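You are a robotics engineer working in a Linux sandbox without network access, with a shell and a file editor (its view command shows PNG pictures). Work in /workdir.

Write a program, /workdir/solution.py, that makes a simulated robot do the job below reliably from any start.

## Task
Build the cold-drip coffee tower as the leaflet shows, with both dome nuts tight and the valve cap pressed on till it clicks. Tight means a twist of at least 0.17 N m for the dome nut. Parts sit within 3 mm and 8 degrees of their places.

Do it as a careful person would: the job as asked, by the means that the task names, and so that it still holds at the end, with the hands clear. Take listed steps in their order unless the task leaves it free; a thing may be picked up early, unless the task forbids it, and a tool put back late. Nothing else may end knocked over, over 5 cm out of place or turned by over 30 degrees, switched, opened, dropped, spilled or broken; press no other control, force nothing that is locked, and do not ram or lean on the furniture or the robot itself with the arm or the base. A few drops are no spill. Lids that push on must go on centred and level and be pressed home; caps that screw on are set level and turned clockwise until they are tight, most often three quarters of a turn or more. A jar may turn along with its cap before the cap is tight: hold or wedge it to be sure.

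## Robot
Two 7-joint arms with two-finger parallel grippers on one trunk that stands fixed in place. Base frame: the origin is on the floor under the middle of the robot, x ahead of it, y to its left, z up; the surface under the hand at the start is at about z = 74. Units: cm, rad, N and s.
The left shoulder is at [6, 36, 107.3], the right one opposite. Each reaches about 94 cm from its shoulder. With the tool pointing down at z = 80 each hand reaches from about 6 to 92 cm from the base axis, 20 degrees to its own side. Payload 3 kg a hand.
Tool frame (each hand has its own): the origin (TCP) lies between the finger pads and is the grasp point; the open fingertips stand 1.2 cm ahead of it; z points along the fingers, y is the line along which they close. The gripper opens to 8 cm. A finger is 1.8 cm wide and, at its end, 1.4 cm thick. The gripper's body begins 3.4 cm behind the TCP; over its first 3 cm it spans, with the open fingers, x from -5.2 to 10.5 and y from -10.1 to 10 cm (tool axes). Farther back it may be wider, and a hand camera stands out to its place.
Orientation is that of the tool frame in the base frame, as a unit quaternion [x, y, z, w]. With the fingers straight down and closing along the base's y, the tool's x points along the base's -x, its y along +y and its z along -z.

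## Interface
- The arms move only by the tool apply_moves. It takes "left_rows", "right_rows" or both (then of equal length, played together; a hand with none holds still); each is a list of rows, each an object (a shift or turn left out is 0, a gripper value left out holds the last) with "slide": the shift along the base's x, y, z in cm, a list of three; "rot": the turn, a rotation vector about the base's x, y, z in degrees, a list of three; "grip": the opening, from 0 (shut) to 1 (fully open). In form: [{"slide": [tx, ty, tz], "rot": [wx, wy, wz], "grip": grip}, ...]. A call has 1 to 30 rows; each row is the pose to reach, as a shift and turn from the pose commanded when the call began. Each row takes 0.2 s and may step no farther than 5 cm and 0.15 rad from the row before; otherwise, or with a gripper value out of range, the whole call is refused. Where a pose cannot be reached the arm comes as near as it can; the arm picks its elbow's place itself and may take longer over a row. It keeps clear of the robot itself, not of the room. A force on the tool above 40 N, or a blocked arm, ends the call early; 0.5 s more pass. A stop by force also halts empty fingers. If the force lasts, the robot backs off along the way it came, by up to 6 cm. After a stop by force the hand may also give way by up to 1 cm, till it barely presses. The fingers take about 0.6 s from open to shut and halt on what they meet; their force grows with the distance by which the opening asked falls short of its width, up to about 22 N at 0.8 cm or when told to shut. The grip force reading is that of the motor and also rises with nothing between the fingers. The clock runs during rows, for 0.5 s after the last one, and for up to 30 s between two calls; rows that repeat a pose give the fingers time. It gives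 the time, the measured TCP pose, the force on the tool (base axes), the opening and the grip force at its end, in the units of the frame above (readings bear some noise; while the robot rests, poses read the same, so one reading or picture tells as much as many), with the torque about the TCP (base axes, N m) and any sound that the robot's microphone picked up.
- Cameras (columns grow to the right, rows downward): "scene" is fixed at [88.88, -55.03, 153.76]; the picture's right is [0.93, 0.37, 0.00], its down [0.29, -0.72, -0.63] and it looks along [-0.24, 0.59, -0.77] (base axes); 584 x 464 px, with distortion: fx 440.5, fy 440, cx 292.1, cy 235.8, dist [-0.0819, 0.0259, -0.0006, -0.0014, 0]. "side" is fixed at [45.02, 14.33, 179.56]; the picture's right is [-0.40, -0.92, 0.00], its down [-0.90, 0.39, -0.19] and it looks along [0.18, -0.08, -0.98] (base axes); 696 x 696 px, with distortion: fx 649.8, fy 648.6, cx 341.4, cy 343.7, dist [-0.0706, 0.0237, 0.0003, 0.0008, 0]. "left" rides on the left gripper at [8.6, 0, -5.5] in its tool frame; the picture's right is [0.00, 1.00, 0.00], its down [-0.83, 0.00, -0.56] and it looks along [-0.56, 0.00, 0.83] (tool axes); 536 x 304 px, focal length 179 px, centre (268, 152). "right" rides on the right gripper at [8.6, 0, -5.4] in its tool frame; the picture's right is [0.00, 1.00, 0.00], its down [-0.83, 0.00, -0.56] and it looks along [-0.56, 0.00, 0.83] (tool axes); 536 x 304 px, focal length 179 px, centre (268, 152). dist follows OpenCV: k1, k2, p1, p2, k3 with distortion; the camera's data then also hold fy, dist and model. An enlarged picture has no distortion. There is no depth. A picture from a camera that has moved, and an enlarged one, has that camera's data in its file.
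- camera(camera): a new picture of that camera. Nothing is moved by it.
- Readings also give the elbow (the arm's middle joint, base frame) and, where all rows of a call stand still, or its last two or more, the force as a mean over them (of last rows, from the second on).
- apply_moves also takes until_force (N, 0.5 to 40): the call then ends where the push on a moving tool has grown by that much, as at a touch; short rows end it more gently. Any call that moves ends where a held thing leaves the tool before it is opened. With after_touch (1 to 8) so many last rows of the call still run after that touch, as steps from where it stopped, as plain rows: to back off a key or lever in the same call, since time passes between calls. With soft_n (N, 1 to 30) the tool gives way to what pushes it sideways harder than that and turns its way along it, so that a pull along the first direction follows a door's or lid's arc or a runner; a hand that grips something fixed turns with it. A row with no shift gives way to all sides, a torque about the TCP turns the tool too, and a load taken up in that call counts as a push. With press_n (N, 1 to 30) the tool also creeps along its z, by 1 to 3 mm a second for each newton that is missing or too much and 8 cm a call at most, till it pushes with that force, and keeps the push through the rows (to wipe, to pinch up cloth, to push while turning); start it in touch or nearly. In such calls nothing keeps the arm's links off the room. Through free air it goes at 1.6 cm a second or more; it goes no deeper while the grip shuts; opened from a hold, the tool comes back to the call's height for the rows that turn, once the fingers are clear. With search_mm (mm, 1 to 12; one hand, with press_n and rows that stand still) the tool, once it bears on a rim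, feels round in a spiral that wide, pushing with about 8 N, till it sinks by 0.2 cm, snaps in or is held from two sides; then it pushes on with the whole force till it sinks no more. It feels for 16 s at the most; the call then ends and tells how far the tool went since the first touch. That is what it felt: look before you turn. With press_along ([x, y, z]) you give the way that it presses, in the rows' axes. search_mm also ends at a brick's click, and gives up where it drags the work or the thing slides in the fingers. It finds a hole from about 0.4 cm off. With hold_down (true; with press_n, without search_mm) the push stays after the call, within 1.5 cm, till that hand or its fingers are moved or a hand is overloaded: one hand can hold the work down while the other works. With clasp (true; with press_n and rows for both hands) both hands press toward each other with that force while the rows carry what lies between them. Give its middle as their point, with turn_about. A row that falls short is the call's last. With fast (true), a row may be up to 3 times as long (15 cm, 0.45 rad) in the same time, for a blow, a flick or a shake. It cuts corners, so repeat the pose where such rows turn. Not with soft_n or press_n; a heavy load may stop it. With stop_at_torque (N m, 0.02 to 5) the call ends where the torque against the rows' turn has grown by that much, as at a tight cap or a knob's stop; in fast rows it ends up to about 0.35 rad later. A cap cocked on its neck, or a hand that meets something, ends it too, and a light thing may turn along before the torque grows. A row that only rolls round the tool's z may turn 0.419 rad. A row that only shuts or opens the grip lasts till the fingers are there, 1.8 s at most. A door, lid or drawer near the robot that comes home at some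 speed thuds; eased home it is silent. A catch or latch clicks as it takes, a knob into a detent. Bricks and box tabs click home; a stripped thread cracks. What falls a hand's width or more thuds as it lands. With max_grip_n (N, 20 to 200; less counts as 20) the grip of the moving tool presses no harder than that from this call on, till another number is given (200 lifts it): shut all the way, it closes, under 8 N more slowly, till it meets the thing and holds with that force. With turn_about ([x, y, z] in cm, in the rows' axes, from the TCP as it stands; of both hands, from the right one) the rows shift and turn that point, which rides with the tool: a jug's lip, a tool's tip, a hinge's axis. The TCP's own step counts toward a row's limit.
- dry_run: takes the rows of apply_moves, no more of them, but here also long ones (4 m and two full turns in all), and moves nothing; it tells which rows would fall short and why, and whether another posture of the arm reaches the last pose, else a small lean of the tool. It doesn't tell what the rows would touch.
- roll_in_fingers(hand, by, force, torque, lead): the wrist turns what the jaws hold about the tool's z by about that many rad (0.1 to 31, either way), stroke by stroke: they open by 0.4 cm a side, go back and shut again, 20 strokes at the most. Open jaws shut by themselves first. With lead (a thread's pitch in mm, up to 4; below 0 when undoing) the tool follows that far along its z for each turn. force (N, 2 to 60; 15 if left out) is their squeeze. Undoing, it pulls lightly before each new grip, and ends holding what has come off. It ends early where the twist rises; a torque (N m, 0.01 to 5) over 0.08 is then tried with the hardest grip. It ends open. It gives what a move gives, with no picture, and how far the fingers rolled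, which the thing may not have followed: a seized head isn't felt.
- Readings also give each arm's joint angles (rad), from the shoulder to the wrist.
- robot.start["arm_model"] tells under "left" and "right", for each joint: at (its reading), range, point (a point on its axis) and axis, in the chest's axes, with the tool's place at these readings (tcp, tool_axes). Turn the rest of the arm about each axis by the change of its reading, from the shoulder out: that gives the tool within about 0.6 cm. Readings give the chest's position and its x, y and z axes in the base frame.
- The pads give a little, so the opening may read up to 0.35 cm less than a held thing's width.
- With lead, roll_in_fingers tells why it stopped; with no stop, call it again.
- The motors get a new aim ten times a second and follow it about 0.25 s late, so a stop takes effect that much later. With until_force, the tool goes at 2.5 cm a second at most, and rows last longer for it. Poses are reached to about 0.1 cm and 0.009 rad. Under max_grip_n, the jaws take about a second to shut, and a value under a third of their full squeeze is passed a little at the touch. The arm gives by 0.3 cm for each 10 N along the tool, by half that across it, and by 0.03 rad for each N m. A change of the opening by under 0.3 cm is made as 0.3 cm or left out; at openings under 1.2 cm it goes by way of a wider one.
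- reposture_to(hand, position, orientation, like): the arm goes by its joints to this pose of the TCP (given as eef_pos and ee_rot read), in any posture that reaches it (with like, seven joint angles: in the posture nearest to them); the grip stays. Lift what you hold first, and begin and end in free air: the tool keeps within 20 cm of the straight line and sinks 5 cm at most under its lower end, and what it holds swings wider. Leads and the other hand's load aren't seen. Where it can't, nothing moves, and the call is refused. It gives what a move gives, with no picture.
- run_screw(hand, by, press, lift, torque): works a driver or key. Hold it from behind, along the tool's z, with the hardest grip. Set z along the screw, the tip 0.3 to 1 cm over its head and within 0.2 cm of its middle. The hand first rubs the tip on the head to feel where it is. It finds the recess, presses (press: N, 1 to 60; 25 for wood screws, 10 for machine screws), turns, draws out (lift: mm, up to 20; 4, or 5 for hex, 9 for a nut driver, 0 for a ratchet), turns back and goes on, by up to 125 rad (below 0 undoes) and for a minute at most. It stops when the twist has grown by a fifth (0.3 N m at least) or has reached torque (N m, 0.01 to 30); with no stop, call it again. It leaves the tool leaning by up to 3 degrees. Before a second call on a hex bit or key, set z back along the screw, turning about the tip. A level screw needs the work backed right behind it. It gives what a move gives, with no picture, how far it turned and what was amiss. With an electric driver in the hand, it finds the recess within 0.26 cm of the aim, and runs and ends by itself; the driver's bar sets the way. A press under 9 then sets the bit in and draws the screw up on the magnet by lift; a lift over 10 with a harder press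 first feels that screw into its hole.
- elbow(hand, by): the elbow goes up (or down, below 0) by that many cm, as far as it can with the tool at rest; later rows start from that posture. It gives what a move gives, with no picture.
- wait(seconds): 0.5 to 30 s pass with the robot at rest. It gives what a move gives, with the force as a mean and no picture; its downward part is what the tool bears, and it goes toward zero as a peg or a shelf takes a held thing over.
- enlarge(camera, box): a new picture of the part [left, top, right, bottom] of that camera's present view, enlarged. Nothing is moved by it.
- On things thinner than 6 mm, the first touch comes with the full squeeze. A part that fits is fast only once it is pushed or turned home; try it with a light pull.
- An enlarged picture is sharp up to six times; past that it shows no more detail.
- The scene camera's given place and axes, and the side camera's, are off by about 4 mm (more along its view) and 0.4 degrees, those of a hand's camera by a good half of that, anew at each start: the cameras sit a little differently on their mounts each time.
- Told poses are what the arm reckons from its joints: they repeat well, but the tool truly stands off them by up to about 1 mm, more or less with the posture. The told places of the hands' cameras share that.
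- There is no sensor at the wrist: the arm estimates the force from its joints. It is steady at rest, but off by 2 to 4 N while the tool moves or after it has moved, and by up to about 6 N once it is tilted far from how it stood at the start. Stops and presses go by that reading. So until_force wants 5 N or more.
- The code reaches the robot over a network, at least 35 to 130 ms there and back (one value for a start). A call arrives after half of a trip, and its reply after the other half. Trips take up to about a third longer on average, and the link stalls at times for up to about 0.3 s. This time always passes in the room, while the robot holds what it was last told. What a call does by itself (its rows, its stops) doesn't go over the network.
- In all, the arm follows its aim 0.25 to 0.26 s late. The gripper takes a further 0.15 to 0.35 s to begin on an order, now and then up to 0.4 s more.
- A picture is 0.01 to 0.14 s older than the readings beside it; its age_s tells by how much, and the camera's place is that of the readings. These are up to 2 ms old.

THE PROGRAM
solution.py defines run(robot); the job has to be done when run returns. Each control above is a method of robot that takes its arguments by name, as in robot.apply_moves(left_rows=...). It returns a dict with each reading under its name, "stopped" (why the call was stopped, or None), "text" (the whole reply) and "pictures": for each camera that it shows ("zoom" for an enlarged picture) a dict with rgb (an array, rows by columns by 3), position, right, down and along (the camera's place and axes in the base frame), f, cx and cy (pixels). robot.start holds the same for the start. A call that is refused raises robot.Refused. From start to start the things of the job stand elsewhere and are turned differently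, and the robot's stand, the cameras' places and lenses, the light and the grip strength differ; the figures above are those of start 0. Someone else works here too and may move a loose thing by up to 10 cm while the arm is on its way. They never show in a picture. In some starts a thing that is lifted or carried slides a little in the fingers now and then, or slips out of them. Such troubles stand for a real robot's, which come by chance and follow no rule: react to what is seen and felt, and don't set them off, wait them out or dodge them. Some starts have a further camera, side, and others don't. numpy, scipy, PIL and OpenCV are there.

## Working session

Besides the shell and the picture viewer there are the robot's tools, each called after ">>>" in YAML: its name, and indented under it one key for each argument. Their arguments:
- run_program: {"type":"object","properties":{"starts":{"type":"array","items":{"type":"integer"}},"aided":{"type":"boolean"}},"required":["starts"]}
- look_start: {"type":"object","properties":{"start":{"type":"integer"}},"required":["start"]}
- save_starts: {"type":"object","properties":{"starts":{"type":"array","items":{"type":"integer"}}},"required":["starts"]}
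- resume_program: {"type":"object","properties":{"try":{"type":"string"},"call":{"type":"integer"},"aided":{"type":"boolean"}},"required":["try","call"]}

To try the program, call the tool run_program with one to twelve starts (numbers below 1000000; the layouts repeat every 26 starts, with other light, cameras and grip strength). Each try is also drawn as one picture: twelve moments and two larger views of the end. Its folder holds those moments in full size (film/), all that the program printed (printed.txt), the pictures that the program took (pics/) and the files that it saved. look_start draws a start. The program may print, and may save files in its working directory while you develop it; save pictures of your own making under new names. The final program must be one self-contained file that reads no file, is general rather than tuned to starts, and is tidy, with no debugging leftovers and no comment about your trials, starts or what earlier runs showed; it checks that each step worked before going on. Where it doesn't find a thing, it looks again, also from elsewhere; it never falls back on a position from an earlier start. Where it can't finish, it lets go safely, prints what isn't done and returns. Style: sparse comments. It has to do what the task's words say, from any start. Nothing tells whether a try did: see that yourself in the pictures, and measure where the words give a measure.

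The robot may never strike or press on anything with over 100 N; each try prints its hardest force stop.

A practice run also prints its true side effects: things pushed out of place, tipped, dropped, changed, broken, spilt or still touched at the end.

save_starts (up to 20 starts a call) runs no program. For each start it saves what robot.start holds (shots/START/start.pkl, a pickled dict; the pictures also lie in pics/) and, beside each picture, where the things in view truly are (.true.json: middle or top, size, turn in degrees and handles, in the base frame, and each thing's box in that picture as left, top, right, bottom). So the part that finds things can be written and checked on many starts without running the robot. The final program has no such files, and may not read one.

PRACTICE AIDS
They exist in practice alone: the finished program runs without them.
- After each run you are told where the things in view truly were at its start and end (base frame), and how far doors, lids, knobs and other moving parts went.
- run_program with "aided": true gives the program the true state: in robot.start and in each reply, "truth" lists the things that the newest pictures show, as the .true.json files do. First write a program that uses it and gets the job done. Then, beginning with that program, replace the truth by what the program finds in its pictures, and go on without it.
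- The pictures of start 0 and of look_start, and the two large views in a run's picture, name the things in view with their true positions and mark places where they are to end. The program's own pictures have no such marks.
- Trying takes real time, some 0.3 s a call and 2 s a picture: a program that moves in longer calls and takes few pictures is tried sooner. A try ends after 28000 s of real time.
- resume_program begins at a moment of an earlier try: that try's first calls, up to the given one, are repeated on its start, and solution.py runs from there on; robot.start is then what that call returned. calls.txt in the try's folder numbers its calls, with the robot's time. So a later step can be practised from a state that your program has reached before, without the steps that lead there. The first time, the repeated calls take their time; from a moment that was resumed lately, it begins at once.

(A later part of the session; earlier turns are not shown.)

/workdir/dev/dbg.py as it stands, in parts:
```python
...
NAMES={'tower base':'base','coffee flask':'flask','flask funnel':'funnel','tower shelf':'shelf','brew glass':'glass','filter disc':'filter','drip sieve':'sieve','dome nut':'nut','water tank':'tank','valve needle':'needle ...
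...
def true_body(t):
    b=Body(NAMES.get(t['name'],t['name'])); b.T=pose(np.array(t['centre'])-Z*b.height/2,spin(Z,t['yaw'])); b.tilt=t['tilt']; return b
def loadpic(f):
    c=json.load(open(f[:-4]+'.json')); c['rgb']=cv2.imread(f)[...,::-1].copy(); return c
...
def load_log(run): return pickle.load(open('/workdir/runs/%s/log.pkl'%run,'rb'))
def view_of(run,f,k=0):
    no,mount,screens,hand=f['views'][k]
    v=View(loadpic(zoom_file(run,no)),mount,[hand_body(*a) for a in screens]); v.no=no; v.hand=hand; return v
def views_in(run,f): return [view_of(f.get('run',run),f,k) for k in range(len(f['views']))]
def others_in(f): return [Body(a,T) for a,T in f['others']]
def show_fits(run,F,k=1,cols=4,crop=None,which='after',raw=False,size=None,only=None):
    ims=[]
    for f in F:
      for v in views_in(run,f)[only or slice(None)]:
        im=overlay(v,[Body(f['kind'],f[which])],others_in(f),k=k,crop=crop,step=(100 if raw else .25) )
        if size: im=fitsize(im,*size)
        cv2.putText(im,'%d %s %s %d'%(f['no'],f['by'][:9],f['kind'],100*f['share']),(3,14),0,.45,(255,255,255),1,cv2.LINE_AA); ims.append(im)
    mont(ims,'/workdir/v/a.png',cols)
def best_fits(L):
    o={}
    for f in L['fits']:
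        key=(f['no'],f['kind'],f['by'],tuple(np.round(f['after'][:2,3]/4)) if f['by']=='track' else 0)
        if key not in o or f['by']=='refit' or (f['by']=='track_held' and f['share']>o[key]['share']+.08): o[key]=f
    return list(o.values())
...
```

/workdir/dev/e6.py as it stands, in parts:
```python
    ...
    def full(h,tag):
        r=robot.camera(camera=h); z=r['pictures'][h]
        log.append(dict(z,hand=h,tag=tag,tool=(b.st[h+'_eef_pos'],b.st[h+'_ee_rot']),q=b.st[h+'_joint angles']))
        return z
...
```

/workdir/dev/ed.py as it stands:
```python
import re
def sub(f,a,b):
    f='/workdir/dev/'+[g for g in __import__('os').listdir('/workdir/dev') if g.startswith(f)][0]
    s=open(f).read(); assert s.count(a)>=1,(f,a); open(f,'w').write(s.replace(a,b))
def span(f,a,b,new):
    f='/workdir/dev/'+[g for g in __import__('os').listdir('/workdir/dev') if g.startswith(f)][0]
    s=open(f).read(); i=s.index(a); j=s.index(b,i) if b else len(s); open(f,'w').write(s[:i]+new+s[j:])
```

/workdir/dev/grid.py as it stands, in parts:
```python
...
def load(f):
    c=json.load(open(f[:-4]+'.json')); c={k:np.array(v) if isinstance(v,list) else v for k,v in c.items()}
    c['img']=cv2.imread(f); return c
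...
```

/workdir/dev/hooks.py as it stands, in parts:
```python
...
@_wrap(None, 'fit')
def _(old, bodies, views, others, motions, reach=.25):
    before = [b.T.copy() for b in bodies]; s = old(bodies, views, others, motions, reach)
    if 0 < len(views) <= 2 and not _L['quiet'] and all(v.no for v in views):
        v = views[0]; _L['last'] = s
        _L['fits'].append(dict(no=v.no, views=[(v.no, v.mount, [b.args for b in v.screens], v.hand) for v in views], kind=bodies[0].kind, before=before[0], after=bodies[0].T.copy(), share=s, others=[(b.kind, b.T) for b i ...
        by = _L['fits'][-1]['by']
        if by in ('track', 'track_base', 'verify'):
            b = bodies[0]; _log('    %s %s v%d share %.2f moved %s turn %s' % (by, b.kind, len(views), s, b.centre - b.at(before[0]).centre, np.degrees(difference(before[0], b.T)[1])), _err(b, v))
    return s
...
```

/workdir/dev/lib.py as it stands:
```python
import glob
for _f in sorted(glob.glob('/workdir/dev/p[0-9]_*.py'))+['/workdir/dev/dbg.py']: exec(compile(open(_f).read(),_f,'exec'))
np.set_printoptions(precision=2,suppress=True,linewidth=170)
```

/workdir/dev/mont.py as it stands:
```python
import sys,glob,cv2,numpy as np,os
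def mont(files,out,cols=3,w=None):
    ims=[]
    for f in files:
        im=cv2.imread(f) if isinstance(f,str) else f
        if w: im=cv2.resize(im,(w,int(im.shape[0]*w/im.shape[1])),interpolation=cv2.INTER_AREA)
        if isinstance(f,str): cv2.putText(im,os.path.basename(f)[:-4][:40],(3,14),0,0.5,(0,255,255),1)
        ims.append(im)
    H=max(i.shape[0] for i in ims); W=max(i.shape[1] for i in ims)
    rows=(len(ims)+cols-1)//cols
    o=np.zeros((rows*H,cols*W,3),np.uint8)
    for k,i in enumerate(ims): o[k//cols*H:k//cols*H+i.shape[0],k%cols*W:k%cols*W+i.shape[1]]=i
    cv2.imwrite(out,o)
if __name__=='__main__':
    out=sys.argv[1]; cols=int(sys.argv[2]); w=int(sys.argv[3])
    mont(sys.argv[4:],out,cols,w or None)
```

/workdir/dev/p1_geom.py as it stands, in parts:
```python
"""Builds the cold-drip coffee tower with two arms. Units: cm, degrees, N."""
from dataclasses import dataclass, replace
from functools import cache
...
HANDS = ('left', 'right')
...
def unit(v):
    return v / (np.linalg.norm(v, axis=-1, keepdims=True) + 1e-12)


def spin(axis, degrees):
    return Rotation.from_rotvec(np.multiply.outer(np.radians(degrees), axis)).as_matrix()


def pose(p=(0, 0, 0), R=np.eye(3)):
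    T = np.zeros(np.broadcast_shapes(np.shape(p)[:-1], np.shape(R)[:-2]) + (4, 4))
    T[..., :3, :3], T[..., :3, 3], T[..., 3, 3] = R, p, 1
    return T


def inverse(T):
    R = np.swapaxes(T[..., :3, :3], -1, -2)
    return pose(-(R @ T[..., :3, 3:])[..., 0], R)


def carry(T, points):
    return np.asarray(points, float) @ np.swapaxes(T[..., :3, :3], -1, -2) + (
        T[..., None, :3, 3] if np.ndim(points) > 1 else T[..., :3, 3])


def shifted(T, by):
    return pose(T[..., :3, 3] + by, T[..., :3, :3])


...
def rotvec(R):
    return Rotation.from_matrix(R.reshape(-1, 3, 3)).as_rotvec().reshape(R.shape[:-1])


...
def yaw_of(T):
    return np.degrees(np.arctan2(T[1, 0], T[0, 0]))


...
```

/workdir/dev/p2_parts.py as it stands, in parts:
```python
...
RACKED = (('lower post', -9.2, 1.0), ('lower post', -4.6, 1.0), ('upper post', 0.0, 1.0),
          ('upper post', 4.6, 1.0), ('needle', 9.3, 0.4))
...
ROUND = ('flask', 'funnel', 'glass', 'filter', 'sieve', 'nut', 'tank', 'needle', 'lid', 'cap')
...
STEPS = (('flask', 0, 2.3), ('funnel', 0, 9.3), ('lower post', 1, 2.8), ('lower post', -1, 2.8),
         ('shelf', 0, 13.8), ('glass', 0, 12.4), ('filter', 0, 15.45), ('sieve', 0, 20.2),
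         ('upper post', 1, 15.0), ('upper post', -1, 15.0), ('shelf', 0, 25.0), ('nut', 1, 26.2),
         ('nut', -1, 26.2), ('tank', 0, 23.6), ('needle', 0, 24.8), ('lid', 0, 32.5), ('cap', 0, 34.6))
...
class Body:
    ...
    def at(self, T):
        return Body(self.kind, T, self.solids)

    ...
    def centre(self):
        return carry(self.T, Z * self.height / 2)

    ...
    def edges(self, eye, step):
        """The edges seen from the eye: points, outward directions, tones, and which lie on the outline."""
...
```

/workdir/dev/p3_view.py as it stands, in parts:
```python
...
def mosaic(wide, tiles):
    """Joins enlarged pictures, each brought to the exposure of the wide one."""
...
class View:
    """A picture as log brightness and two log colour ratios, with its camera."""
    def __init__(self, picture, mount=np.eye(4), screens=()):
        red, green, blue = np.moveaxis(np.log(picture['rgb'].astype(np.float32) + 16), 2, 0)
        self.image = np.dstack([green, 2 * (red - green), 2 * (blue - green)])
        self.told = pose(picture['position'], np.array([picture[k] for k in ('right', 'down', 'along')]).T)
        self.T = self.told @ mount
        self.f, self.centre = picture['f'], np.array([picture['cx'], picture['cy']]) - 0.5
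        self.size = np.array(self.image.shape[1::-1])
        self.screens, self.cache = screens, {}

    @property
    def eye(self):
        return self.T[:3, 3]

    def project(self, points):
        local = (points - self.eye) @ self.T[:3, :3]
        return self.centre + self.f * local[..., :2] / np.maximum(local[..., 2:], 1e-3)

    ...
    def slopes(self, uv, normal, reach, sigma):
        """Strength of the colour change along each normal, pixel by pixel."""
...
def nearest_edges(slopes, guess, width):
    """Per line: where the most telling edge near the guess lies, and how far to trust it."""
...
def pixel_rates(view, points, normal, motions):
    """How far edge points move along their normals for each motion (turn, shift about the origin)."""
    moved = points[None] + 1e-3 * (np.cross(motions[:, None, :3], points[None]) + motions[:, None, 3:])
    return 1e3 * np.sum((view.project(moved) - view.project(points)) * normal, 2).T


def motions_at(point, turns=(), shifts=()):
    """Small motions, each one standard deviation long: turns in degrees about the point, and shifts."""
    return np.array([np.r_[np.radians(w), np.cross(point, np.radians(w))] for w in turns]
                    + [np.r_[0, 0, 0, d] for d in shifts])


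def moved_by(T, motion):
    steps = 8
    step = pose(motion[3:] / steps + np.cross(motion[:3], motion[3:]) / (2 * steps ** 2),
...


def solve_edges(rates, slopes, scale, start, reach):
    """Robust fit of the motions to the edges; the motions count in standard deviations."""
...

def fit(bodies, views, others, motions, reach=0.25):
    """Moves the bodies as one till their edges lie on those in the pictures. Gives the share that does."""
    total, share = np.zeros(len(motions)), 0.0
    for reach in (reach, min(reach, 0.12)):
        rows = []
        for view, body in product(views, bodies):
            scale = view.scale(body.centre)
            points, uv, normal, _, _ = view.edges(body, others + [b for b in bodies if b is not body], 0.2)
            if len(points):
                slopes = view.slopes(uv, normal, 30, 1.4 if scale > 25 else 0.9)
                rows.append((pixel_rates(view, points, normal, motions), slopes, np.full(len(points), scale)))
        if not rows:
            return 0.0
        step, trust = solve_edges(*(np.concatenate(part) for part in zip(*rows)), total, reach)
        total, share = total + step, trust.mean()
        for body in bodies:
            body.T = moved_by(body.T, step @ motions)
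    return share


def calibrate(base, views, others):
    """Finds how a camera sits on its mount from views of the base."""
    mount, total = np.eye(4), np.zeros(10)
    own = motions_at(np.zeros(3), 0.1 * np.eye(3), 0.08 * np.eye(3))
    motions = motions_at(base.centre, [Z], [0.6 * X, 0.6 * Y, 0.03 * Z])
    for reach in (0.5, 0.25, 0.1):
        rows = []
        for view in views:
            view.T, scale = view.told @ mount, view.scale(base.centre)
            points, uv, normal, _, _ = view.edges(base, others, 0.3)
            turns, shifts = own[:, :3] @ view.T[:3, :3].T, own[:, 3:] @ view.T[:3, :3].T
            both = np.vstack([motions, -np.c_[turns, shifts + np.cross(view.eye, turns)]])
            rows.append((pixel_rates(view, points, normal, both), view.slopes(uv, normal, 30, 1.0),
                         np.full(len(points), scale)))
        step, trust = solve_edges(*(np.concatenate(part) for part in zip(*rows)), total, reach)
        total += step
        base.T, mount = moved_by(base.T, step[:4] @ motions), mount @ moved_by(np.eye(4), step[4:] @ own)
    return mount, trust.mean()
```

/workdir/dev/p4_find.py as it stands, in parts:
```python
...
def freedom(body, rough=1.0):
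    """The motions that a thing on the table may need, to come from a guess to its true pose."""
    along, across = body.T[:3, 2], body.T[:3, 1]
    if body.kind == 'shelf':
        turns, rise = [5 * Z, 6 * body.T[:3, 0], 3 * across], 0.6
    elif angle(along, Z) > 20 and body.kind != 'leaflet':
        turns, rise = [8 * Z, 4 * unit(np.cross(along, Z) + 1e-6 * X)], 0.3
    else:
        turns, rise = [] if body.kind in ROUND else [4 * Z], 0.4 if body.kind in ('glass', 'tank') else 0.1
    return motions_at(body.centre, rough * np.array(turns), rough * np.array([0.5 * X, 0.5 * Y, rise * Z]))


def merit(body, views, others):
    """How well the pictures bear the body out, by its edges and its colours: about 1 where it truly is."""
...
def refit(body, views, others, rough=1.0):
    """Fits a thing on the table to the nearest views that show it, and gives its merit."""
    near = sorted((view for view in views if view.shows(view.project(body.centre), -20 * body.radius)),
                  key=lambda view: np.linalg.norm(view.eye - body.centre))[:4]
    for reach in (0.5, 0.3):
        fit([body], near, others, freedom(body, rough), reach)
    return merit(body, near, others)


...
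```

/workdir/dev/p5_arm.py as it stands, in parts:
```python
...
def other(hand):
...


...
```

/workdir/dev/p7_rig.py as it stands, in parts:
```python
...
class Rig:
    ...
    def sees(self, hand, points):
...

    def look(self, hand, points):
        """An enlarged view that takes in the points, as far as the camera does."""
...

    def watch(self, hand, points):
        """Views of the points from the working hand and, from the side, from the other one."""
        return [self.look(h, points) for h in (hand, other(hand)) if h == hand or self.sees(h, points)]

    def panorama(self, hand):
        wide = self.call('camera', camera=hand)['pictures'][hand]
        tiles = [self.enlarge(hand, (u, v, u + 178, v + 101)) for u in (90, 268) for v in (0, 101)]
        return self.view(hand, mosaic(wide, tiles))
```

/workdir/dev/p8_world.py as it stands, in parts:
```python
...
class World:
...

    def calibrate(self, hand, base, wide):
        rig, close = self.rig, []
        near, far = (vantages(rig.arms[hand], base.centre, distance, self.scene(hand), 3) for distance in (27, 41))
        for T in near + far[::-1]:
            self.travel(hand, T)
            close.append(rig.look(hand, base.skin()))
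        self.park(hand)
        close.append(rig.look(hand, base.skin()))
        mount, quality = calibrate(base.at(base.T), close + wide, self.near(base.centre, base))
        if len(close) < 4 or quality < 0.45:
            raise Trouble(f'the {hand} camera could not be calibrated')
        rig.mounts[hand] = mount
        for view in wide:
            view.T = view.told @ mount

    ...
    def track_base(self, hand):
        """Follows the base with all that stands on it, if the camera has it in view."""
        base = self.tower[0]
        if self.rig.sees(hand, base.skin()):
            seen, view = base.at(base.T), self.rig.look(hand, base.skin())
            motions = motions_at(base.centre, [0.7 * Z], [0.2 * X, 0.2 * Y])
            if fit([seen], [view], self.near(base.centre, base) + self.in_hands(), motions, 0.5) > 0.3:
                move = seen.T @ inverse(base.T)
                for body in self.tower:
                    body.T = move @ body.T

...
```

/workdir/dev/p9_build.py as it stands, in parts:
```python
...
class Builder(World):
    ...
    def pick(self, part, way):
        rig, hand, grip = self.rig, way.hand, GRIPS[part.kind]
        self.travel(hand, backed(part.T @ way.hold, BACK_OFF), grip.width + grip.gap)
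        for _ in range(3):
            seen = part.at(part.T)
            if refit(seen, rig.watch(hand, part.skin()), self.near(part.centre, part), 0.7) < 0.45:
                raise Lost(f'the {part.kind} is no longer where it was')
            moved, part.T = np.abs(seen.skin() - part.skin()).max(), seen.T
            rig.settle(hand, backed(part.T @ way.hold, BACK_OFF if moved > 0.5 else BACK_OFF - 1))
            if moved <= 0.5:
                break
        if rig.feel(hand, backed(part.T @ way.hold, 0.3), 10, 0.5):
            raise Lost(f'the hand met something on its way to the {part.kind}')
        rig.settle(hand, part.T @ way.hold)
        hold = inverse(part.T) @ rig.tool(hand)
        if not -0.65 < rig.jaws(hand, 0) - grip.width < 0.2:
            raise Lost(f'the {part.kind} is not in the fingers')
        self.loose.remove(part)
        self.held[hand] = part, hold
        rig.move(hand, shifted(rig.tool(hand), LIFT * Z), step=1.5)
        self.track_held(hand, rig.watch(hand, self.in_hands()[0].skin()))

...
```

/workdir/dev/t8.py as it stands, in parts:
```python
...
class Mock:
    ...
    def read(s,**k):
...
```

```bash
cd /workdir; cat > dev/tmp.py <<'E'
exec(open('/workdir/dev/lib.py').read())
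run='020_start10'; L=load_log(run); F=best_fits(L)
pick=lambda k,by,n=-1:[f for f in F if f['kind']==k and f['by']==by][n]
show_fits(run,[pick('flask','track_held'),pick('funnel','track_held'),pick('lower post','track_held'),pick('glass','track_held'),pick('upper post','track_held'),pick('nut','track_held',2)],k=1,cols=3,size=(536,304))
E
python3 dev/tmp.py
```

```text
(no output)
```

View /workdir/v/a.png

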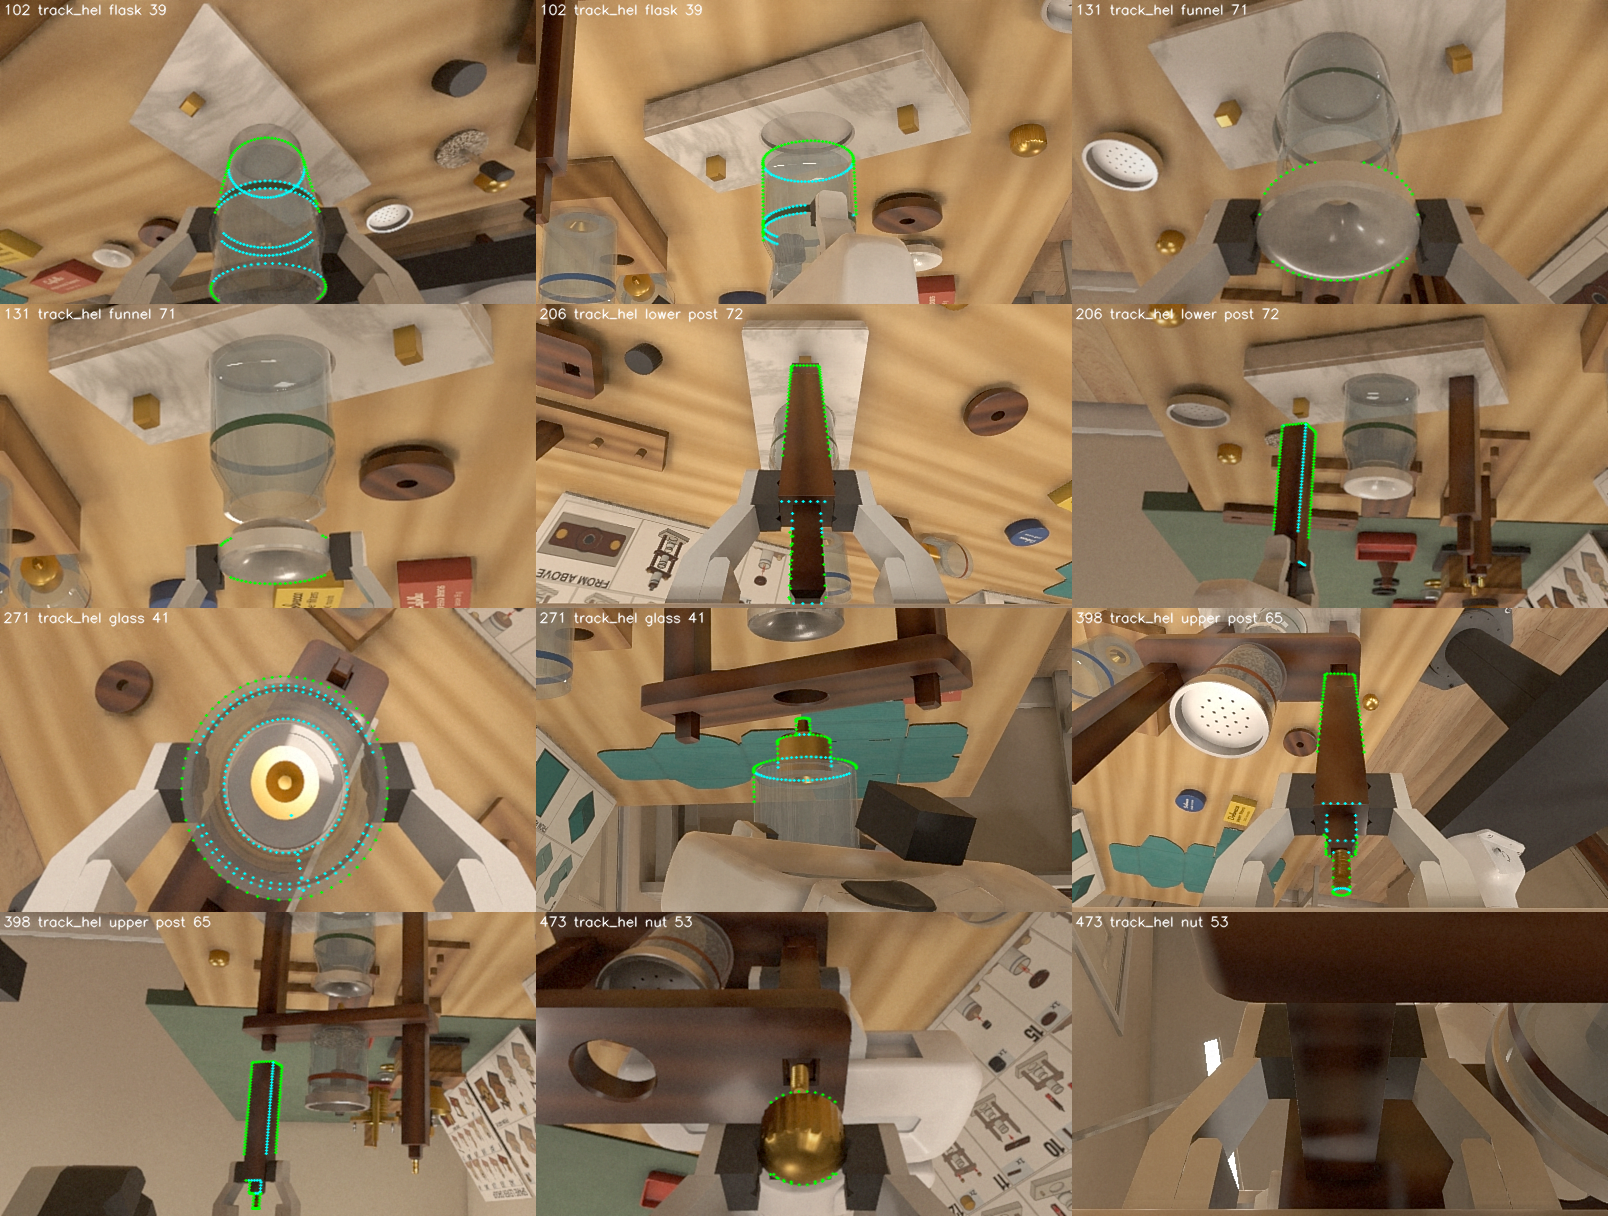

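```bash
cd /workdir; cat > dev/lg.sh <<'E'
# lg.sh RUN from-pattern count
grep -v '^ *$' /workdir/runs/$1/printed.txt | grep '^\[\|^Trying\|Error\|^Not\|^Done' | sed 's/   */ /g; s/\[ /[/g; s/ \]/]/g; s/-0\. /0 /g; s/0\. /0 /g' | awk -v p="$2" -v n="$3" '$0~p{f=1} f&&c<n{print; c++}' | cut -c1-${4:-190}
E
sh dev/lg.sh 020_start9 'STEP 8' 24; echo; sh dev/lg.sh 020_start10 'STEP 11' 200 | awk '!/stroke False/ || NR%5==0' | head -75
```

```text
[320 384s] STEP 8 upper post real 293
[320 384s] pick upper post [73.16 -26.6 80.98] tilt 0 right cost 0.4 lean 0/0 hold [0 0 9.5] to [63.13 8.78 88.88]
[323 386s] refit upper post v2 merit 0.81 share 0.43 moved [0.1 0.03 0.1] ERR [-0.04 -0.17 -0.01] tilt 0.0/0 yaw -6.7
[327 392s] feel 10 met False left [-0.05 -0.01 0.02] F [-0.1, -0.8, 1.3]
[334 397s] held upper post shares [43, 31, 42, 37, 30, 35, 40, 25, 32] slid(tool) [-0.01 0.01 0.03] swung [0.05 -3.74 0.16] w 1.93 v2 ERR [-0.02 0.16 -0.03] tilt 3.7/1 yaw 1.1
[337 403s] track_base base v1 share 0.80 moved [-0.1 -0.2 -0.] turn [0 0 -0.16] ERR [-0.06 -0.19 -0.07] tilt 0.0/0 yaw -0.2
[339 403s] held upper post shares [56, 54, 45, 48, 40, 38, 50, 41, 38] slid(tool) [0.04 -0.02 -0.02] swung [0 3.04 0.98] w 1.93 v2 ERR [-0.03 -0.14 -0.07] tilt 3.2/3 yaw -1.0
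[339 403s] track lower post v2 share 0.70 moved [0.12 -0.05 0.] turn [0.2 -0.25 9.11] ERR [0.13 -0.26 -0.07] tilt 0.5/0 yaw 6.0
[342 405s] held upper post shares [66, 59, 60, 47, 51, 50, 50, 49, 46] slid(tool) [0.05 0.03 -0.01] swung [0.1 0.29 0.28] w 1.93 v2 ERR [0 -0.15 -0.09] tilt 0.3/0 yaw -1.2
[342 405s] track lower post v2 share 0.73 moved [0 0 -0.] turn [-0.11 0.03 0.69] ERR [0.13 -0.26 -0.07] tilt 0.5/0 yaw 6.7
[345 408s] feel 8 met True left [0.01 0 1.85] F [0.6, -3.2, 2.7]
[348 410s] held upper post shares [69, 61, 62, 54, 48, 51, 51, 46, 49] slid(tool) [-0.01 -0.01 0.01] swung [-0.02 -0.22 0.37] w 1.93 v2 ERR [-0.04 -0.12 -0.08] tilt 0.1/0 yaw -1.6
[348 410s] track lower post v2 share 0.76 moved [0.01 0.07 -0.] turn [-0.51 -0.02 0.03] ERR [0.14 -0.19 -0.07] tilt 0.9/0 yaw 6.7
[351 411s] held upper post shares [71, 64, 59, 53, 51, 50, 51, 46, 47] slid(tool) [0.03 -0.01 0.02] swung [0.01 -0.1 0.34] w 1.93 v2 ERR [-0.04 -0.2 -0.1] tilt 0.2/0 yaw -1.9
[351 411s] track lower post v2 share 0.72 moved [-0.01 0.02 -0.] turn [-0.24 0.02 0.02] ERR [0.13 -0.18 -0.07] tilt 1.1/0 yaw 6.7
[355 415s] feel 8 met True left [0.01 0.08 1.85] F [0.9, -2.4, 2.0]
[358 416s] held upper post shares [69, 63, 61, 51, 49, 49, 51, 48, 50] slid(tool) [0.01 0.02 -0.01] swung [-0.08 0.2 0.28] w 1.93 v2 ERR [0.02 -0.19 -0.08] tilt 0.3/1 yaw -1.9
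[358 416s] track lower post v2 share 0.74 moved [0 -0.1 0.] turn [0.42 -0.02 -0.06] ERR [0.13 -0.27 -0.07] tilt 0.7/0 yaw 6.7
[361 418s] held upper post shares [69, 63, 61, 55, 51, 49, 52, 44, 51] slid(tool) [-0.03 0.02 -0.01] swung [0.03 -0.04 0.37] w 1.93 v2 ERR [-0.02 -0.17 -0.04] tilt 0.3/0 yaw -2.7
[361 418s] track lower post v2 share 0.69 moved [0 0.01 -0.] turn [-0.2 0.01 0.19] ERR [0.13 -0.26 -0.07] tilt 0.9/0 yaw 6.9
[365 422s] feel 8 met True left [0 -0.02 1.84] F [-0.7, -2.0, 2.2]
Trying again: the upper post does not go into its seat
 raise NotImplementedError
NotImplementedError

[446 564s] STEP 11 nut real 415
[446 564s] pick nut [48.01 3.67 75.] tilt 0 left cost 3.2 lean 0/0 hold [0 0 1.65] to [69.72 -0.61 100.45]
[449 569s] refit nut v2 merit 1.27 share 0.50 moved [0.03 -0.06 -0.05] ERR [-0.06 -0.1 0.05] tilt 0.0/0
[451 573s] feel 10 met False left [0.02 0.03 0.01] F [-0.8, -1.5, -0.1]
[458 578s] held nut shares [45, 21, 19] slid(tool) [-0.01 0 -0.11] swung [0 -0.09 -0.] w 2.38 v2 ERR [-0.03 -0.13 0.08] tilt 0.4/0
[462 586s] track upper post v2 share 0.58 moved [-0.08 -0.16 -0.] turn [0.45 -0.16 -3.12] ERR [0.03 -0.03 0.25] tilt 0.5/0 yaw -3.6
[465 590s] feel 10 met False left [0 -0.05 0.05] F [-0.4, -2.2, -3.1]
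[469 596s] track_base base v1 share 0.59 moved [-0.05 -0.07 -0.] turn [0 0 0.01] ERR [-0.05 -0.09 0.3] tilt 0.0/0 yaw -0.4
[471 596s] held nut shares [57, 28, 25] slid(tool) [-0.01 0 -0.03] swung [0.03 0 -0.] w 2.38 v2 ERR [0.01 -0.15 0.11] tilt 0.1/0
[471 596s] track upper post v2 share 0.58 moved [-0.02 0.09 -0.] turn [-0.7 0.11 0.64] ERR [-0.06 -0.1 0.25] tilt 0.7/0 yaw 0.2
[474 598s] held nut shares [53, 35, 28] slid(tool) [-0.01 0 0.08] swung [0.01 0.01 -0.] w 2.38 v2 ERR [0.01 -0.12 0.08] tilt 0.2/0
[474 598s] track upper post v2 share 0.57 moved [0 0.03 -0.] turn [-0.23 0.03 -0.34] ERR [-0.05 -0.07 0.25] tilt 0.9/0 yaw -0.1
[478 602s] feel 8 met True left [-0.01 -0.09 0.94] F [-0.7, -3.3, 0.4]
[478 602s] free turn -1 170
[478 602s] free turn 1 150
[495 661s] stroke False z 102.25 w 2.38 F [0.0, -0.3, -1.1] Tz 0.1 helper F [-0.3, -1.9, -2.4] Tz 0.14
[499 671s] stroke True z 102.17 w 2.42 F [-0.2, -1.8, -1.6] Tz 0.02 helper F [-2.1, -0.5, -2.8] Tz -0.01
[507 694s] stroke True z 102.13 w 2.38 F [-0.2, -1.3, -0.2] Tz 0.14 helper F [-0.1, -1.5, -3.0] Tz 0.08
[511 701s] stroke True z 102.15 w 2.44 F [0.0, -2.5, 0.2] Tz 0.06 helper F [-0.6, -1.6, -3.2] Tz -0.02
[515 710s] stroke False z 102.09 w 2.42 F [-0.5, -1.0, 0.5] Tz 0.1 helper F [-2.1, -2.6, -0.5] Tz -0.12
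[519 721s] stroke True z 102.10 w 2.38 F [-0.3, -3.7, -0.3] Tz 0.11 helper F [-0.4, -1.7, -2.0] Tz 0.15
[531 757s] stroke True z 102.07 w 2.40 F [0.1, -2.0, -0.6] Tz 0.12 helper F [-0.9, -2.4, -2.4] Tz 0.1
[535 768s] stroke False z 102.02 w 2.42 F [-0.4, -2.6, 0.4] Tz 0.06 helper F [-1.3, -1.9, -1.5] Tz -0.04
[539 779s] stroke True z 102.03 w 2.42 F [-0.7, -2.0, -0.8] Tz 0.06 helper F [-1.1, -2.1, -2.0] Tz 0.0
[547 800s] stroke True z 101.94 w 2.42 F [-0.1, -2.5, -0.6] Tz 0.09 helper F [-1.7, -3.0, -0.2] Tz -0.05
[551 809s] stroke True z 102.03 w 2.38 F [0.1, -2.0, -0.4] Tz -0.09 helper F [-1.7, -2.6, -1.8] Tz -0.01
[555 818s] stroke False z 102.08 w 2.42 F [2.0, -2.2, -0.6] Tz 0.18 helper F [-3.5, -2.0, -1.8] Tz -0.17
[559 821s] verify nut v2 share 0.71 moved [0.05 -0.02 -0.04] turn [0.18 0.46 0.] ERR [-0.08 0.11 0.21] tilt 0.5/0
[563 832s] STEP 12 nut real 883
[563 832s] pick nut [48.79 -24.42 74.95] tilt 0 right cost 2.8 lean 0/0 hold [0 0 1.65] to [57.02 -5.69 100.45]
[566 836s] refit nut v2 merit 1.09 share 0.34 moved [0.05 -0.11 0.04] 
[568 839s] feel 10 met False left [-0.03 0.03 -0.] F [0.4, 1.5, -1.9]
[575 844s] held nut shares [36, 18, 13] slid(tool) [0.01 0 -0.1] swung [0 0.03 0.] w 2.38 v2 
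[581 858s] track upper post v2 share 0.69 moved [0 0.05 0.] turn [0.77 -0.13 1.34] ERR [-0.02 -0.08 0.25] tilt 0.2/0 yaw -1.4
[583 862s] feel 10 met False left [-0.02 0.02 -0.04] F [0.4, -4.5, -1.5]
[588 869s] track_base base v1 share 0.69 moved [0.11 0.12 0.] turn [0 0 0.03] ERR [0.05 0.03 0.3] tilt 0.0/0 yaw -0.4
[589 869s] held nut shares [37, 27, 26] slid(tool) [0 0.01 0.07] swung [-0.04 0.01 -0.] w 2.38 v1 
[589 869s] track upper post v1 share 0.37 moved [-0.03 0.04 -0.] turn [-0.24 -0.02 -1.46] ERR [0 0.17 0.25] tilt 0.2/0 yaw -0.8
[591 870s] held nut shares [46, 41, 19] slid(tool) [0 0.01 -0.03] swung [-0.05 -0.01 -0.] w 2.38 v1 
[591 870s] track upper post v1 share 0.52 moved [-0.01 -0.03 0.] turn [0.11 0.2 -1.6] ERR [-0.01 0.03 0.25] tilt 0.2/0 yaw -2.4
[595 874s] feel 8 met True left [0.02 -0.06 0.99] F [-1.3, -0.4, -2.2]
[595 874s] free turn -1 170
[595 874s] free turn 1 130
[608 921s] stroke False z 102.27 w 2.42 F [0.6, 2.0, 0.0] Tz 0.07 helper F [1.1, -7.4, -0.7] Tz 0.76
[628 989s] stroke False z 102.08 w 2.40 F [1.0, 2.7, -1.6] Tz 0.07 helper F [1.9, -6.4, -1.3] Tz 0.87
[648 1056s] stroke True z 102.05 w 2.38 F [3.1, 1.3, -0.9] Tz -0.14 helper F [-0.3, -6.7, -0.8] Tz 0.94
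[652 1064s] stroke True z 102.05 w 2.38 F [1.2, 1.4, -3.4] Tz -0.03 helper F [-0.7, -5.8, -1.0] Tz 0.85
[659 1073s] verify nut v1 share 0.89 moved [-0.07 -0.02 -0.31] turn [0.09 -0.48 -0.] 
Trying again: the nut does not sit in its place
[717 1122s] recheck needle merit 1.23 moved [0 0.02 -0.2]
[717 1122s] recheck tank merit 0.93 moved [0.03 -0.01 -0.04]
[717 1122s] recheck lid merit 1.09 moved [0 0 0.01]
[717 1122s] recheck cap merit 1.10 moved [0.03 0.01 -0.07]
[717 1122s] recheck nut merit 1.30 moved [-0.08 0.03 -0.02]
[717 1122s] recheck holder merit 0.72 moved [-0.04 -0.03 0.08]
[717 1122s] awkward [('nut', 16.9)]
[717 1122s] STEP 12 nut real 1306
[717 1122s] pick nut [56.97 -5.55 101.02] tilt 0 right cost 16.9 lean 75/75 hold [0 0 1.65] to [57.13 -5.57 100.45]
[721 1136s] refit nut v2 merit 0.91 share 0.84 moved [0.04 0.09 -0.01] 
[725 1141s] feel 10 met False left [-0.06 0.07 -0.02] F [3.9, 0.6, -2.7]
[732 1146s] held nut shares [49, 30, 54] slid(tool) [0.03 0.01 -0.] swung [-0.01 0.02 -0.04] w 2.42 v2 
[738 1163s] track upper post v2 share 0.08 moved [0.04 0.02 -0.] turn [-0.07 0.04 0.68] 
[742 1168s] feel 10 met False left [0.01 0.08 0.02] F [-0.2, -6.2, -0.9]
Trying again: the post is not in the fingers
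 raise NotImplementedError
NotImplementedError
[749 1184s] END tower 12 real 1364
```

```bash
cd /workdir; sed -n '1,12p;48,68p' runs/020_start9/calls.txt | cut -c1-120; ls runs/020_start9/pics | head -12; cat runs/020_start9/pics/*_zoom.json | head -c 500; python3 - <<'E'
import pickle
L=pickle.load(open('/workdir/runs/020_start9/log.pkl','rb')); print(L['fits'][0]['truth'][0])
E
```

```text
1 0.1 s camera
2 0.1 s camera
3 1.5 s apply_moves
4 4.0 s apply_moves
5 4.1 s camera
6 4.1 s enlarge
7 4.2 s enlarge
8 4.2 s enlarge
9 4.3 s enlarge
10 4.4 s camera
11 4.5 s enlarge
12 4.5 s enlarge
48 18.6 s apply_moves
49 19.8 s apply_moves
50 21.1 s apply_moves
51 22.4 s reposture_to
52 50.2 s apply_moves
53 50.4 s enlarge
54 53.8 s apply_moves
55 57.1 s apply_moves
56 57.2 s enlarge
57 62.2 s apply_moves
58 62.2 s enlarge
59 63.8 s apply_moves
60 63.9 s enlarge
61 68.2 s apply_moves
62 68.3 s enlarge
63 73.3 s apply_moves
64 73.4 s enlarge
65 77.2 s apply_moves
66 78.8 s reposture_to
67 78.8 s enlarge
68 83.5 s apply_moves
000_left.json
000_left.png
000_right.json
000_right.png
000_scene.json
000_scene.png
000_side.json
000_side.png
001_left.json
001_left.png
002_right.json
002_right.png
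{"position": [37.4, 39.97, 117.43], "right": [-0.002, 1.0, -0.0011], "down": [0.8262, 0.0024, 0.5634], "along": [0.5634, 0.0003, -0.8262], "f": 539.8, "cx": 535.9, "cy": 457.5, "age_s": 0.042}{"position": [37.41, 39.96, 117.43], "right": [-0.002, 1.0, -0.0009], "down": [0.8262, 0.0023, 0.5633], "along": [0.5633, 0.0004, -0.8262], "f": 539.8, "cx": 535.9, "cy": 153.5, "age_s": 0.025}{"position": [37.42, 39.96, 117.42], "right": [-0.002, 1.0, -0.0008], "down": [0.8264, 0.0022, 0.5631], "along": [0{'name': 'tower base', 'centre': [62.5, 2.0, 76.1], 'size': [19.0, 10.0, 4.3], 'yaw': 85.0, 'tilt': 0, 'foot_top_z': [74.0, 78.3]}
```

```bash
cd /workdir; cat >> dev/dbg.py <<'E'
def true_of(truth,body):
    T=[t for t in truth or [] if NAMES.get(t['name'],t['name'])==body.kind]
    t=min(T,key=lambda t:np.linalg.norm(body.centre-t['centre'])) if T else None
    return t if t and np.linalg.norm(body.centre-t['centre'])<6 else None
def run_survey(run):
    """raw panoramas and calibration zooms by hand"""
    files=sorted(glob.glob('/workdir/runs/%s/pics/*.png'%run),key=lambda f:int(os.path.basename(f).split('_')[0]))
    files=[f for f in files if not os.path.basename(f).startswith('000')][2:]
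    wide={h:[] for h in HANDS}
    for k in range(8):
        P=[loadpic(f) for f in files[5*k:5*k+5]]; wide[HANDS[k%2]].append(View(mosaic(P[0],P[1:])))
    return wide,dict(left=[View(loadpic(f)) for f in files[40:47]],right=[View(loadpic(f)) for f in files[47:54]])
E
cat > dev/tmp.py <<'E'
exec(open('/workdir/dev/lib.py').read())
MM={}
for s in (2,4,9,10):
    run='020_start%d'%s; L=load_log(run); wide,close=run_survey(run); t=[t for f in L['fits'] for t in f['truth'] if t['name']=='tower base'][0]; tb=true_body(t); tb.T[2,3]=74
    MM[s]={}
    for h in HANDS:
        b=tb.at(shifted(tb.T,[.2,-.2,0])); vs=close[h]+wide[h]; m,q=calibrate(b,vs,[]); MM[s][h]=m
        res=[]
        for v in vs:
            v.T=v.told@m; c=b.at(b.T.copy()); fit([c],[v],[],motions_at(c.centre,[],[v.T[:3,0]*.3,v.T[:3,1]*.3]),.15); res.append((c.centre-b.centre)@v.T[:3,:2])
        print(s,h[0],'err',b.centre-tb.centre,round(yaw_of(b.T)-yaw_of(tb.T),1),'q %.2f'%q,m[:3,3],np.degrees(rotvec(m[:3,:3])),'old',L['states'][0]['mounts'][h][:3,3]); print('    ',np.int32(100*np.array(res).T).tolist())
pickle.dump(MM,open('v/mm20.pkl','wb'))
E
python3 dev/tmp.py | cut -c1-200
```

```text
2 l err [-0.08  0.1   0.12] -0.3 q 0.56 [-0.11  0.07  0.11] [-0.28 -0.09 -0.12] old [-0.11  0.07  0.1 ]
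     [[9, -3, 0, 0, 1, 0, 0, -1, 1, -1, -6], [-3, 0, 2, 3, 0, -4, 3, -1, 3, -4, -2]]
2 r err [-0.    0.01 -0.05] -0.4 q 0.53 [-0.33 -0.08 -0.28] [-0.05  0.02 -0.31] old [-0.33 -0.08 -0.29]
     [[5, -3, -2, -2, -3, -2, -1, 4, -3, -2, 0], [2, 3, -1, -1, 7, 0, 0, 2, 7, 0, -6]]
4 l err [-0.06 -0.04  0.03] 0.0 q 0.56 [-0.16 -0.04  0.22] [-0.14  0.13 -0.01] old [-0.17  0.04  0.12]
     [[-1, 1, -2, 3, 5, 1, -2, -1, 0, 0, -3], [-1, 0, 0, 0, 3, 2, 11, 1, 0, -4, -3]]
4 r err [ 0.12  0.03 -0.03] -0.1 q 0.56 [-0.03  0.1  -0.16] [-0.24 -0.02 -0.16] old [-0.03  0.12 -0.2 ]
     [[4, -3, 0, -1, -1, 1, -4, 1, 8, 7, 0], [0, -2, 0, -1, 2, 2, 0, -1, 3, -5, -3]]
9 l err [ 0.03 -0.03 -0.  ] 0.0 q 0.58 [ 0.09  0.13 -0.12] [-0.09  0.02 -0.21] old [ 0.09  0.11 -0.08]
     [[-2, 0, -1, 1, 0, -1, 1, -3, -1, 1, -6], [-1, 0, 1, -1, 0, 3, 0, 1, 0, -1, -2]]
9 r err [-0.05 -0.15 -0.06] -0.1 q 0.55 [-0.07 -0.11 -0.08] [-0.15 -0.34  0.26] old [-0.07 -0.15 -0.03]
     [[-3, 1, 2, 0, -3, -5, 7, -4, 2, 0, -1], [1, -1, -2, 5, 1, 1, -6, 3, 0, -2, -2]]
10 l err [-0.01 -0.09  0.07] -0.4 q 0.58 [-0.05 -0.1  -0.03] [0.28 0.14 0.11] old [-0.05 -0.08 -0.09]
     [[-2, 1, -1, -1, 0, 4, 9, -3, 0, -1, -1], [0, 0, 1, 3, -1, -1, 1, 1, -1, -4, -2]]
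10 r err [ 0.    0.05 -0.01] -0.3 q 0.59 [-0.02  0.11 -0.07] [ 0.27 -0.16 -0.09] old [-0.02  0.14 -0.14]
     [[2, 0, -1, -3, -2, 0, -4, 2, 3, 1, 0], [0, 0, 0, 0, 5, -1, 0, 6, 1, -2, -2]]
```

```bash
cd /workdir; python3 - <<'E'
exec(open('/workdir/dev/ed.py').read())
sub('p1',"from dataclasses import","from copy import copy\nfrom dataclasses import")
sub('p3',"        self.screens, self.cache = screens, {}\n","        self.screens, self.slack, self.cache = screens, np.zeros((0, 6)), {}\n")
span('p3',"def fit(","def calibrate",'''def fit(body, views, others, motions, reach=0.25):
    """Moves the body till its edges lie on those in the pictures. Gives the share of them that does."""
    views = [copy(view) for view in views]
    slack = np.vstack([np.zeros((0, 6))] + [view.slack for view in views])
    total, share = np.zeros(len(motions) + len(slack)), 0.0
    for reach in (reach, min(reach, 0.12)):
        rows = []
        for view in views:
            scale = view.scale(body.centre)
            points, uv, normal, _, _ = view.edges(body, others, 0.2)
            if len(points):
                rates = pixel_rates(view, points, normal, np.vstack([motions, slack * view.slack.any()]))
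                rows.append((rates, view.slopes(uv, normal, 30, 1.4 if scale > 25 else 0.9), np.full(len(uv), scale)))
        if not rows:
            return 0.0
        step, trust = solve_edges(*(np.concatenate(part) for part in zip(*rows)), total, reach)
        total, share = total + step, trust.mean()
        body.T = moved_by(body.T, step[:len(motions)] @ motions)
        for view in views:
            view.T = moved_by(view.T, -step[len(motions):] @ slack * view.slack.any())
    return share


''')
sub('p3',"mount, total = np.eye(4), np.zeros(10)","mount, total = np.eye(4), np.zeros(9)")
sub('p3',"[0.6 * X, 0.6 * Y, 0.03 * Z])","[0.6 * X, 0.6 * Y])")
sub('p3',"step[:4] @ motions), mount @ moved_by(np.eye(4), step[4:] @ own)","step[:3] @ motions), mount @ moved_by(np.eye(4), step[3:] @ own)")
sub('p4',"fit([body], near","fit(body, near")
sub('p4',"0.4 if body.kind in ('glass', 'tank') else 0.1","0.4 if body.kind in ('glass', 'tank') else 0.0")
sub('p4',"return merit(body, near, others)","return merit(body, [view for view in near if not view.slack.any()], others)")
sub('p8',"fit([seen], ","fit(seen, "); sub('p9',"fit([seen], ","fit(seen, ")
span('p7',"    def watch(","    def panorama(",'''    def watch(self, hand, points):
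        """Views of the points from the working hand and, less sure of its own place, from the other one."""
        views = [self.look(hand, points)]
        if self.sees(other(hand), points):
            views.append(self.look(other(hand), points))
            views[1].slack = motions_at(views[1].eye, shifts=[0.15 * X, 0.15 * Y, 0.03 * Z])
        return views

''')
sub('hooks',"def _(old, bodies, views, others, motions, reach=.25):\n    before = [b.T.copy() for b in bodies]; s = old(bodies, views,","def _(old, body, views, others, motions, reach=.25):\n    bodies = [body]; before = [body.T.copy()]; s = old(body, views,")
sub('dbg',"v.no=no; v.hand=hand; return v","v.no=no; v.hand=hand\n    if k: v.slack=motions_at(v.eye,shifts=[.15*X,.15*Y,.03*Z])\n    return v")
sub('dbg',"fit([c],[v]","fit(c,[v]")
E
cat > dev/tmp.py <<'E'
exec(open('/workdir/dev/lib.py').read())
MM={}
for s in (2,4,9,10):
    run='020_start%d'%s; L=load_log(run); wide,close=run_survey(run); t=[t for f in L['fits'] for t in f['truth'] if t['name']=='tower base'][0]; tb=true_body(t); tb.T[2,3]=74
    MM[run]={h:calibrate(tb.at(shifted(tb.T,[.2,-.2,0])),close[h]+wide[h],[])[0] for h in HANDS}
pickle.dump(MM,open('v/mm20.pkl','wb'))
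E
python3 dev/tmp.py
cat > dev/t9.py <<'E'
"""edge residuals by rim, for parts at known heights"""
exec(open('/workdir/dev/lib.py').read())
from collections import defaultdict
MM=pickle.load(open('/workdir/v/mm20.pkl','rb'))
runs=[a for a in sys.argv[1:] if '_start' in a]; kinds=[a for a in sys.argv[1:] if '_start' not in a]
G=defaultdict(list)
for run in runs:
    for f in best_fits(load_log(run)):
        if f['by'] not in('refit','verify','track_base') or (kinds and f['kind'] not in kinds): continue
        b=Body(f['kind'],f['after'].copy()); t=true_of(f['truth'],b)
        if t and t['tilt']>1: continue
        if f['kind']=='shelf' and f['by']=='refit' or f['kind'] in('glass','tank') and f['by']=='refit' and b.T[2,3]>74.4: continue
        zs=[74+z for k,_,z in STEPS if k==f['kind']]+[74]+[74+z for k,_,z in RACKED if k==f['kind']]
        z=min(zs,key=lambda z:abs(z-b.T[2,3]))
        if abs(z-b.T[2,3])>.6: continue
        b.T=pose((*b.centre[:2],z),spin(Z,t['yaw'] if t and b.kind not in ROUND else yaw_of(b.T)))
        if run in MM: f['views']=[(no,MM[run][h],sc,h) for no,m,sc,h in f['views']]
        O=others_in(f)
        for k,v in enumerate(views_in(run,f)):
            v.slack=np.zeros((0,6)); c=b.at(b.T)
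            if t: c.T=pose((*t['centre'][:2],z),b.T[:3,:3])
            side=unit(np.cross(c.centre-v.eye,Z))
            fit(c,[v],O,motions_at(c.centre,[],[.15*side,.02*np.cross(side,Z)]),.2)
            P,uv,n,tone,o=v.edges(c,O,.15); sc=v.scale(c.centre)
            if len(P)<5 or sc<11: continue
            w,tr=nearest_edges(v.slopes(uv,n,30,1.4 if sc>25 else .9),np.zeros(len(P)),np.full(len(P),max(.2*sc,1)))
            loc=carry(inverse(c.T),P); rad=unit(loc*(1,1,0))@c.T[:3,:3].T
            rate=lambda d:np.sum((v.project(P+1e-3*d)-uv)*n,1)*1e3
            rims={round(z,2) for s in c.solids for q in (s,)+s.holes for z in(q.z0,q.z1)}
            for p,a,bb,ww,tt in zip(loc,rate(rad),rate(Z),w,tr):
                zz=round(p[2],2); r=round(np.hypot(*p[:2]),1) if c.kind in ROUND else 0
                G[c.kind,(zz if zz in rims else -1),r].append((a/sc,bb/sc,ww/sc,tt,k))
last=None
for key in sorted(G):
    A=np.array(G[key]); wt=A[:,3]; x=np.zeros(2)
    if len(A)<15: continue
    for it in range(8):
        ww=wt/(1+((A[:,2]-A[:,:2]@x)/.06)**2); x=np.linalg.solve(A[:,:2].T@(A[:,:2]*ww[:,None])+.3*np.eye(2),A[:,:2].T@(ww*A[:,2]))
    print(('\n'+key[0]+': ') if key[0]!=last else '','z%.2f r%.1f dr%+.2f dz%+.2f t%d n%d |'%(key[1],key[2],*x,100*np.mean(wt*(np.abs(A[:,2]-A[:,:2]@x)<.06)),len(A)),end=''); last=key[0]
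E
python3 dev/t9.py 020_start2 020_start4 020_start9 020_start10 | head -c 5000
```

```text
base:  z-1.00 r0.0 dr+0.01 dz-0.00 t45 n659 | z0.00 r0.0 dr+0.00 dz+0.10 t72 n1845 | z2.80 r0.0 dr+0.00 dz-0.03 t64 n9258 | z4.30 r0.0 dr+0.02 dz-0.17 t51 n460 |
filter:  z-1.00 r0.7 dr+0.00 dz-0.00 t74 n84 | z-1.00 r2.2 dr+0.00 dz-0.00 t65 n44 | z0.00 r2.2 dr-0.02 dz-0.02 t40 n377 | z0.60 r2.2 dr-0.00 dz-0.06 t52 n392 | z3.10 r0.7 dr+0.00 dz+0.04 t47 n43 | z4.50 r0.7 dr+0.00 dz-0.12 t58 n138 |
flask:  z-1.00 r2.9 dr-0.02 dz+0.00 t53 n750 | z0.10 r2.9 dr+0.02 dz-0.00 t36 n1388 | z4.40 r2.9 dr+0.00 dz-0.01 t50 n1736 | z4.90 r2.9 dr+0.01 dz-0.03 t45 n1736 | z7.80 r2.3 dr+0.05 dz+0.01 t48 n1328 |
funnel:  z-1.00 r2.6 dr-0.01 dz+0.00 t71 n94 | z0.85 r2.6 dr-0.00 dz-0.02 t52 n521 | z1.62 r2.6 dr+0.01 dz-0.01 t59 n809 |
glass:  z-1.00 r1.3 dr+0.01 dz+0.00 t39 n25 | z-1.00 r1.4 dr-0.04 dz-0.00 t35 n20 | z-1.00 r2.6 dr-0.00 dz-0.00 t59 n310 | z1.15 r1.3 dr-0.02 dz+0.06 t30 n28 | z1.15 r1.4 dr-0.00 dz-0.03 t42 n32 | z2.60 r2.6 dr-0.03 dz+0.06 t39 n391 | z7.00 r2.6 dr-0.00 dz-0.07 t49 n556 | z7.50 r2.6 dr-0.00 dz-0.14 t40 n560 | z8.40 r2.6 dr+0.01 dz-0.02 t47 n560 |
lower post:  z-1.00 r0.0 dr-0.00 dz+0.00 t83 n2692 | z0.00 r0.0 dr-0.01 dz+0.10 t49 n148 | z11.00 r0.0 dr+0.00 dz+0.00 t62 n741 | z13.70 r0.0 dr-0.01 dz-0.03 t44 n448 |
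nut:  z-1.00 r1.2 dr-0.03 dz-0.00 t86 n64 | z-1.00 r1.3 dr-0.03 dz+0.00 t91 n41 | z0.00 r1.2 dr-0.08 dz+0.02 t67 n67 | z0.00 r1.3 dr-0.07 dz+0.02 t68 n90 | z1.35 r1.2 dr-0.01 dz-0.03 t78 n109 | z1.35 r1.3 dr-0.02 dz-0.03 t75 n147 | z1.62 r0.9 dr-0.01 dz-0.09 t78 n37 |
shelf:  z-1.00 r0.0 dr-0.04 dz+0.00 t53 n78 | z0.00 r0.0 dr+0.02 dz+0.04 t75 n650 | z1.20 r0.0 dr+0.01 dz+0.02 t72 n2444 |
sieve:  z-1.00 r2.7 dr-0.01 dz-0.00 t74 n32 | z-1.00 r2.8 dr-0.01 dz+0.00 t86 n48 | z0.60 r2.7 dr+0.00 dz-0.01 t57 n212 | z0.60 r2.8 dr-0.00 dz-0.01 t57 n259 | z1.50 r2.4 dr+0.01 dz-0.02 t50 n439 | z1.50 r2.5 dr+0.01 dz-0.01 t56 n393 | z1.50 r2.7 dr+0.00 dz-0.06 t76 n347 | z1.50 r2.8 dr+0.00 dz-0.05 t78 n581 |
upper post:  z-1.00 r0.0 dr-0.01 dz-0.00 t72 n1581 | z0.00 r0.0 dr-0.05 dz+0.09 t83 n29 | z10.00 r0.0 dr-0.01 dz+0.03 t64 n482 | z11.00 r0.0 dr+0.00 dz+0.03 t62 n250 | z12.20 r0.0 dr+0.02 dz-0.01 t56 n240 |
```

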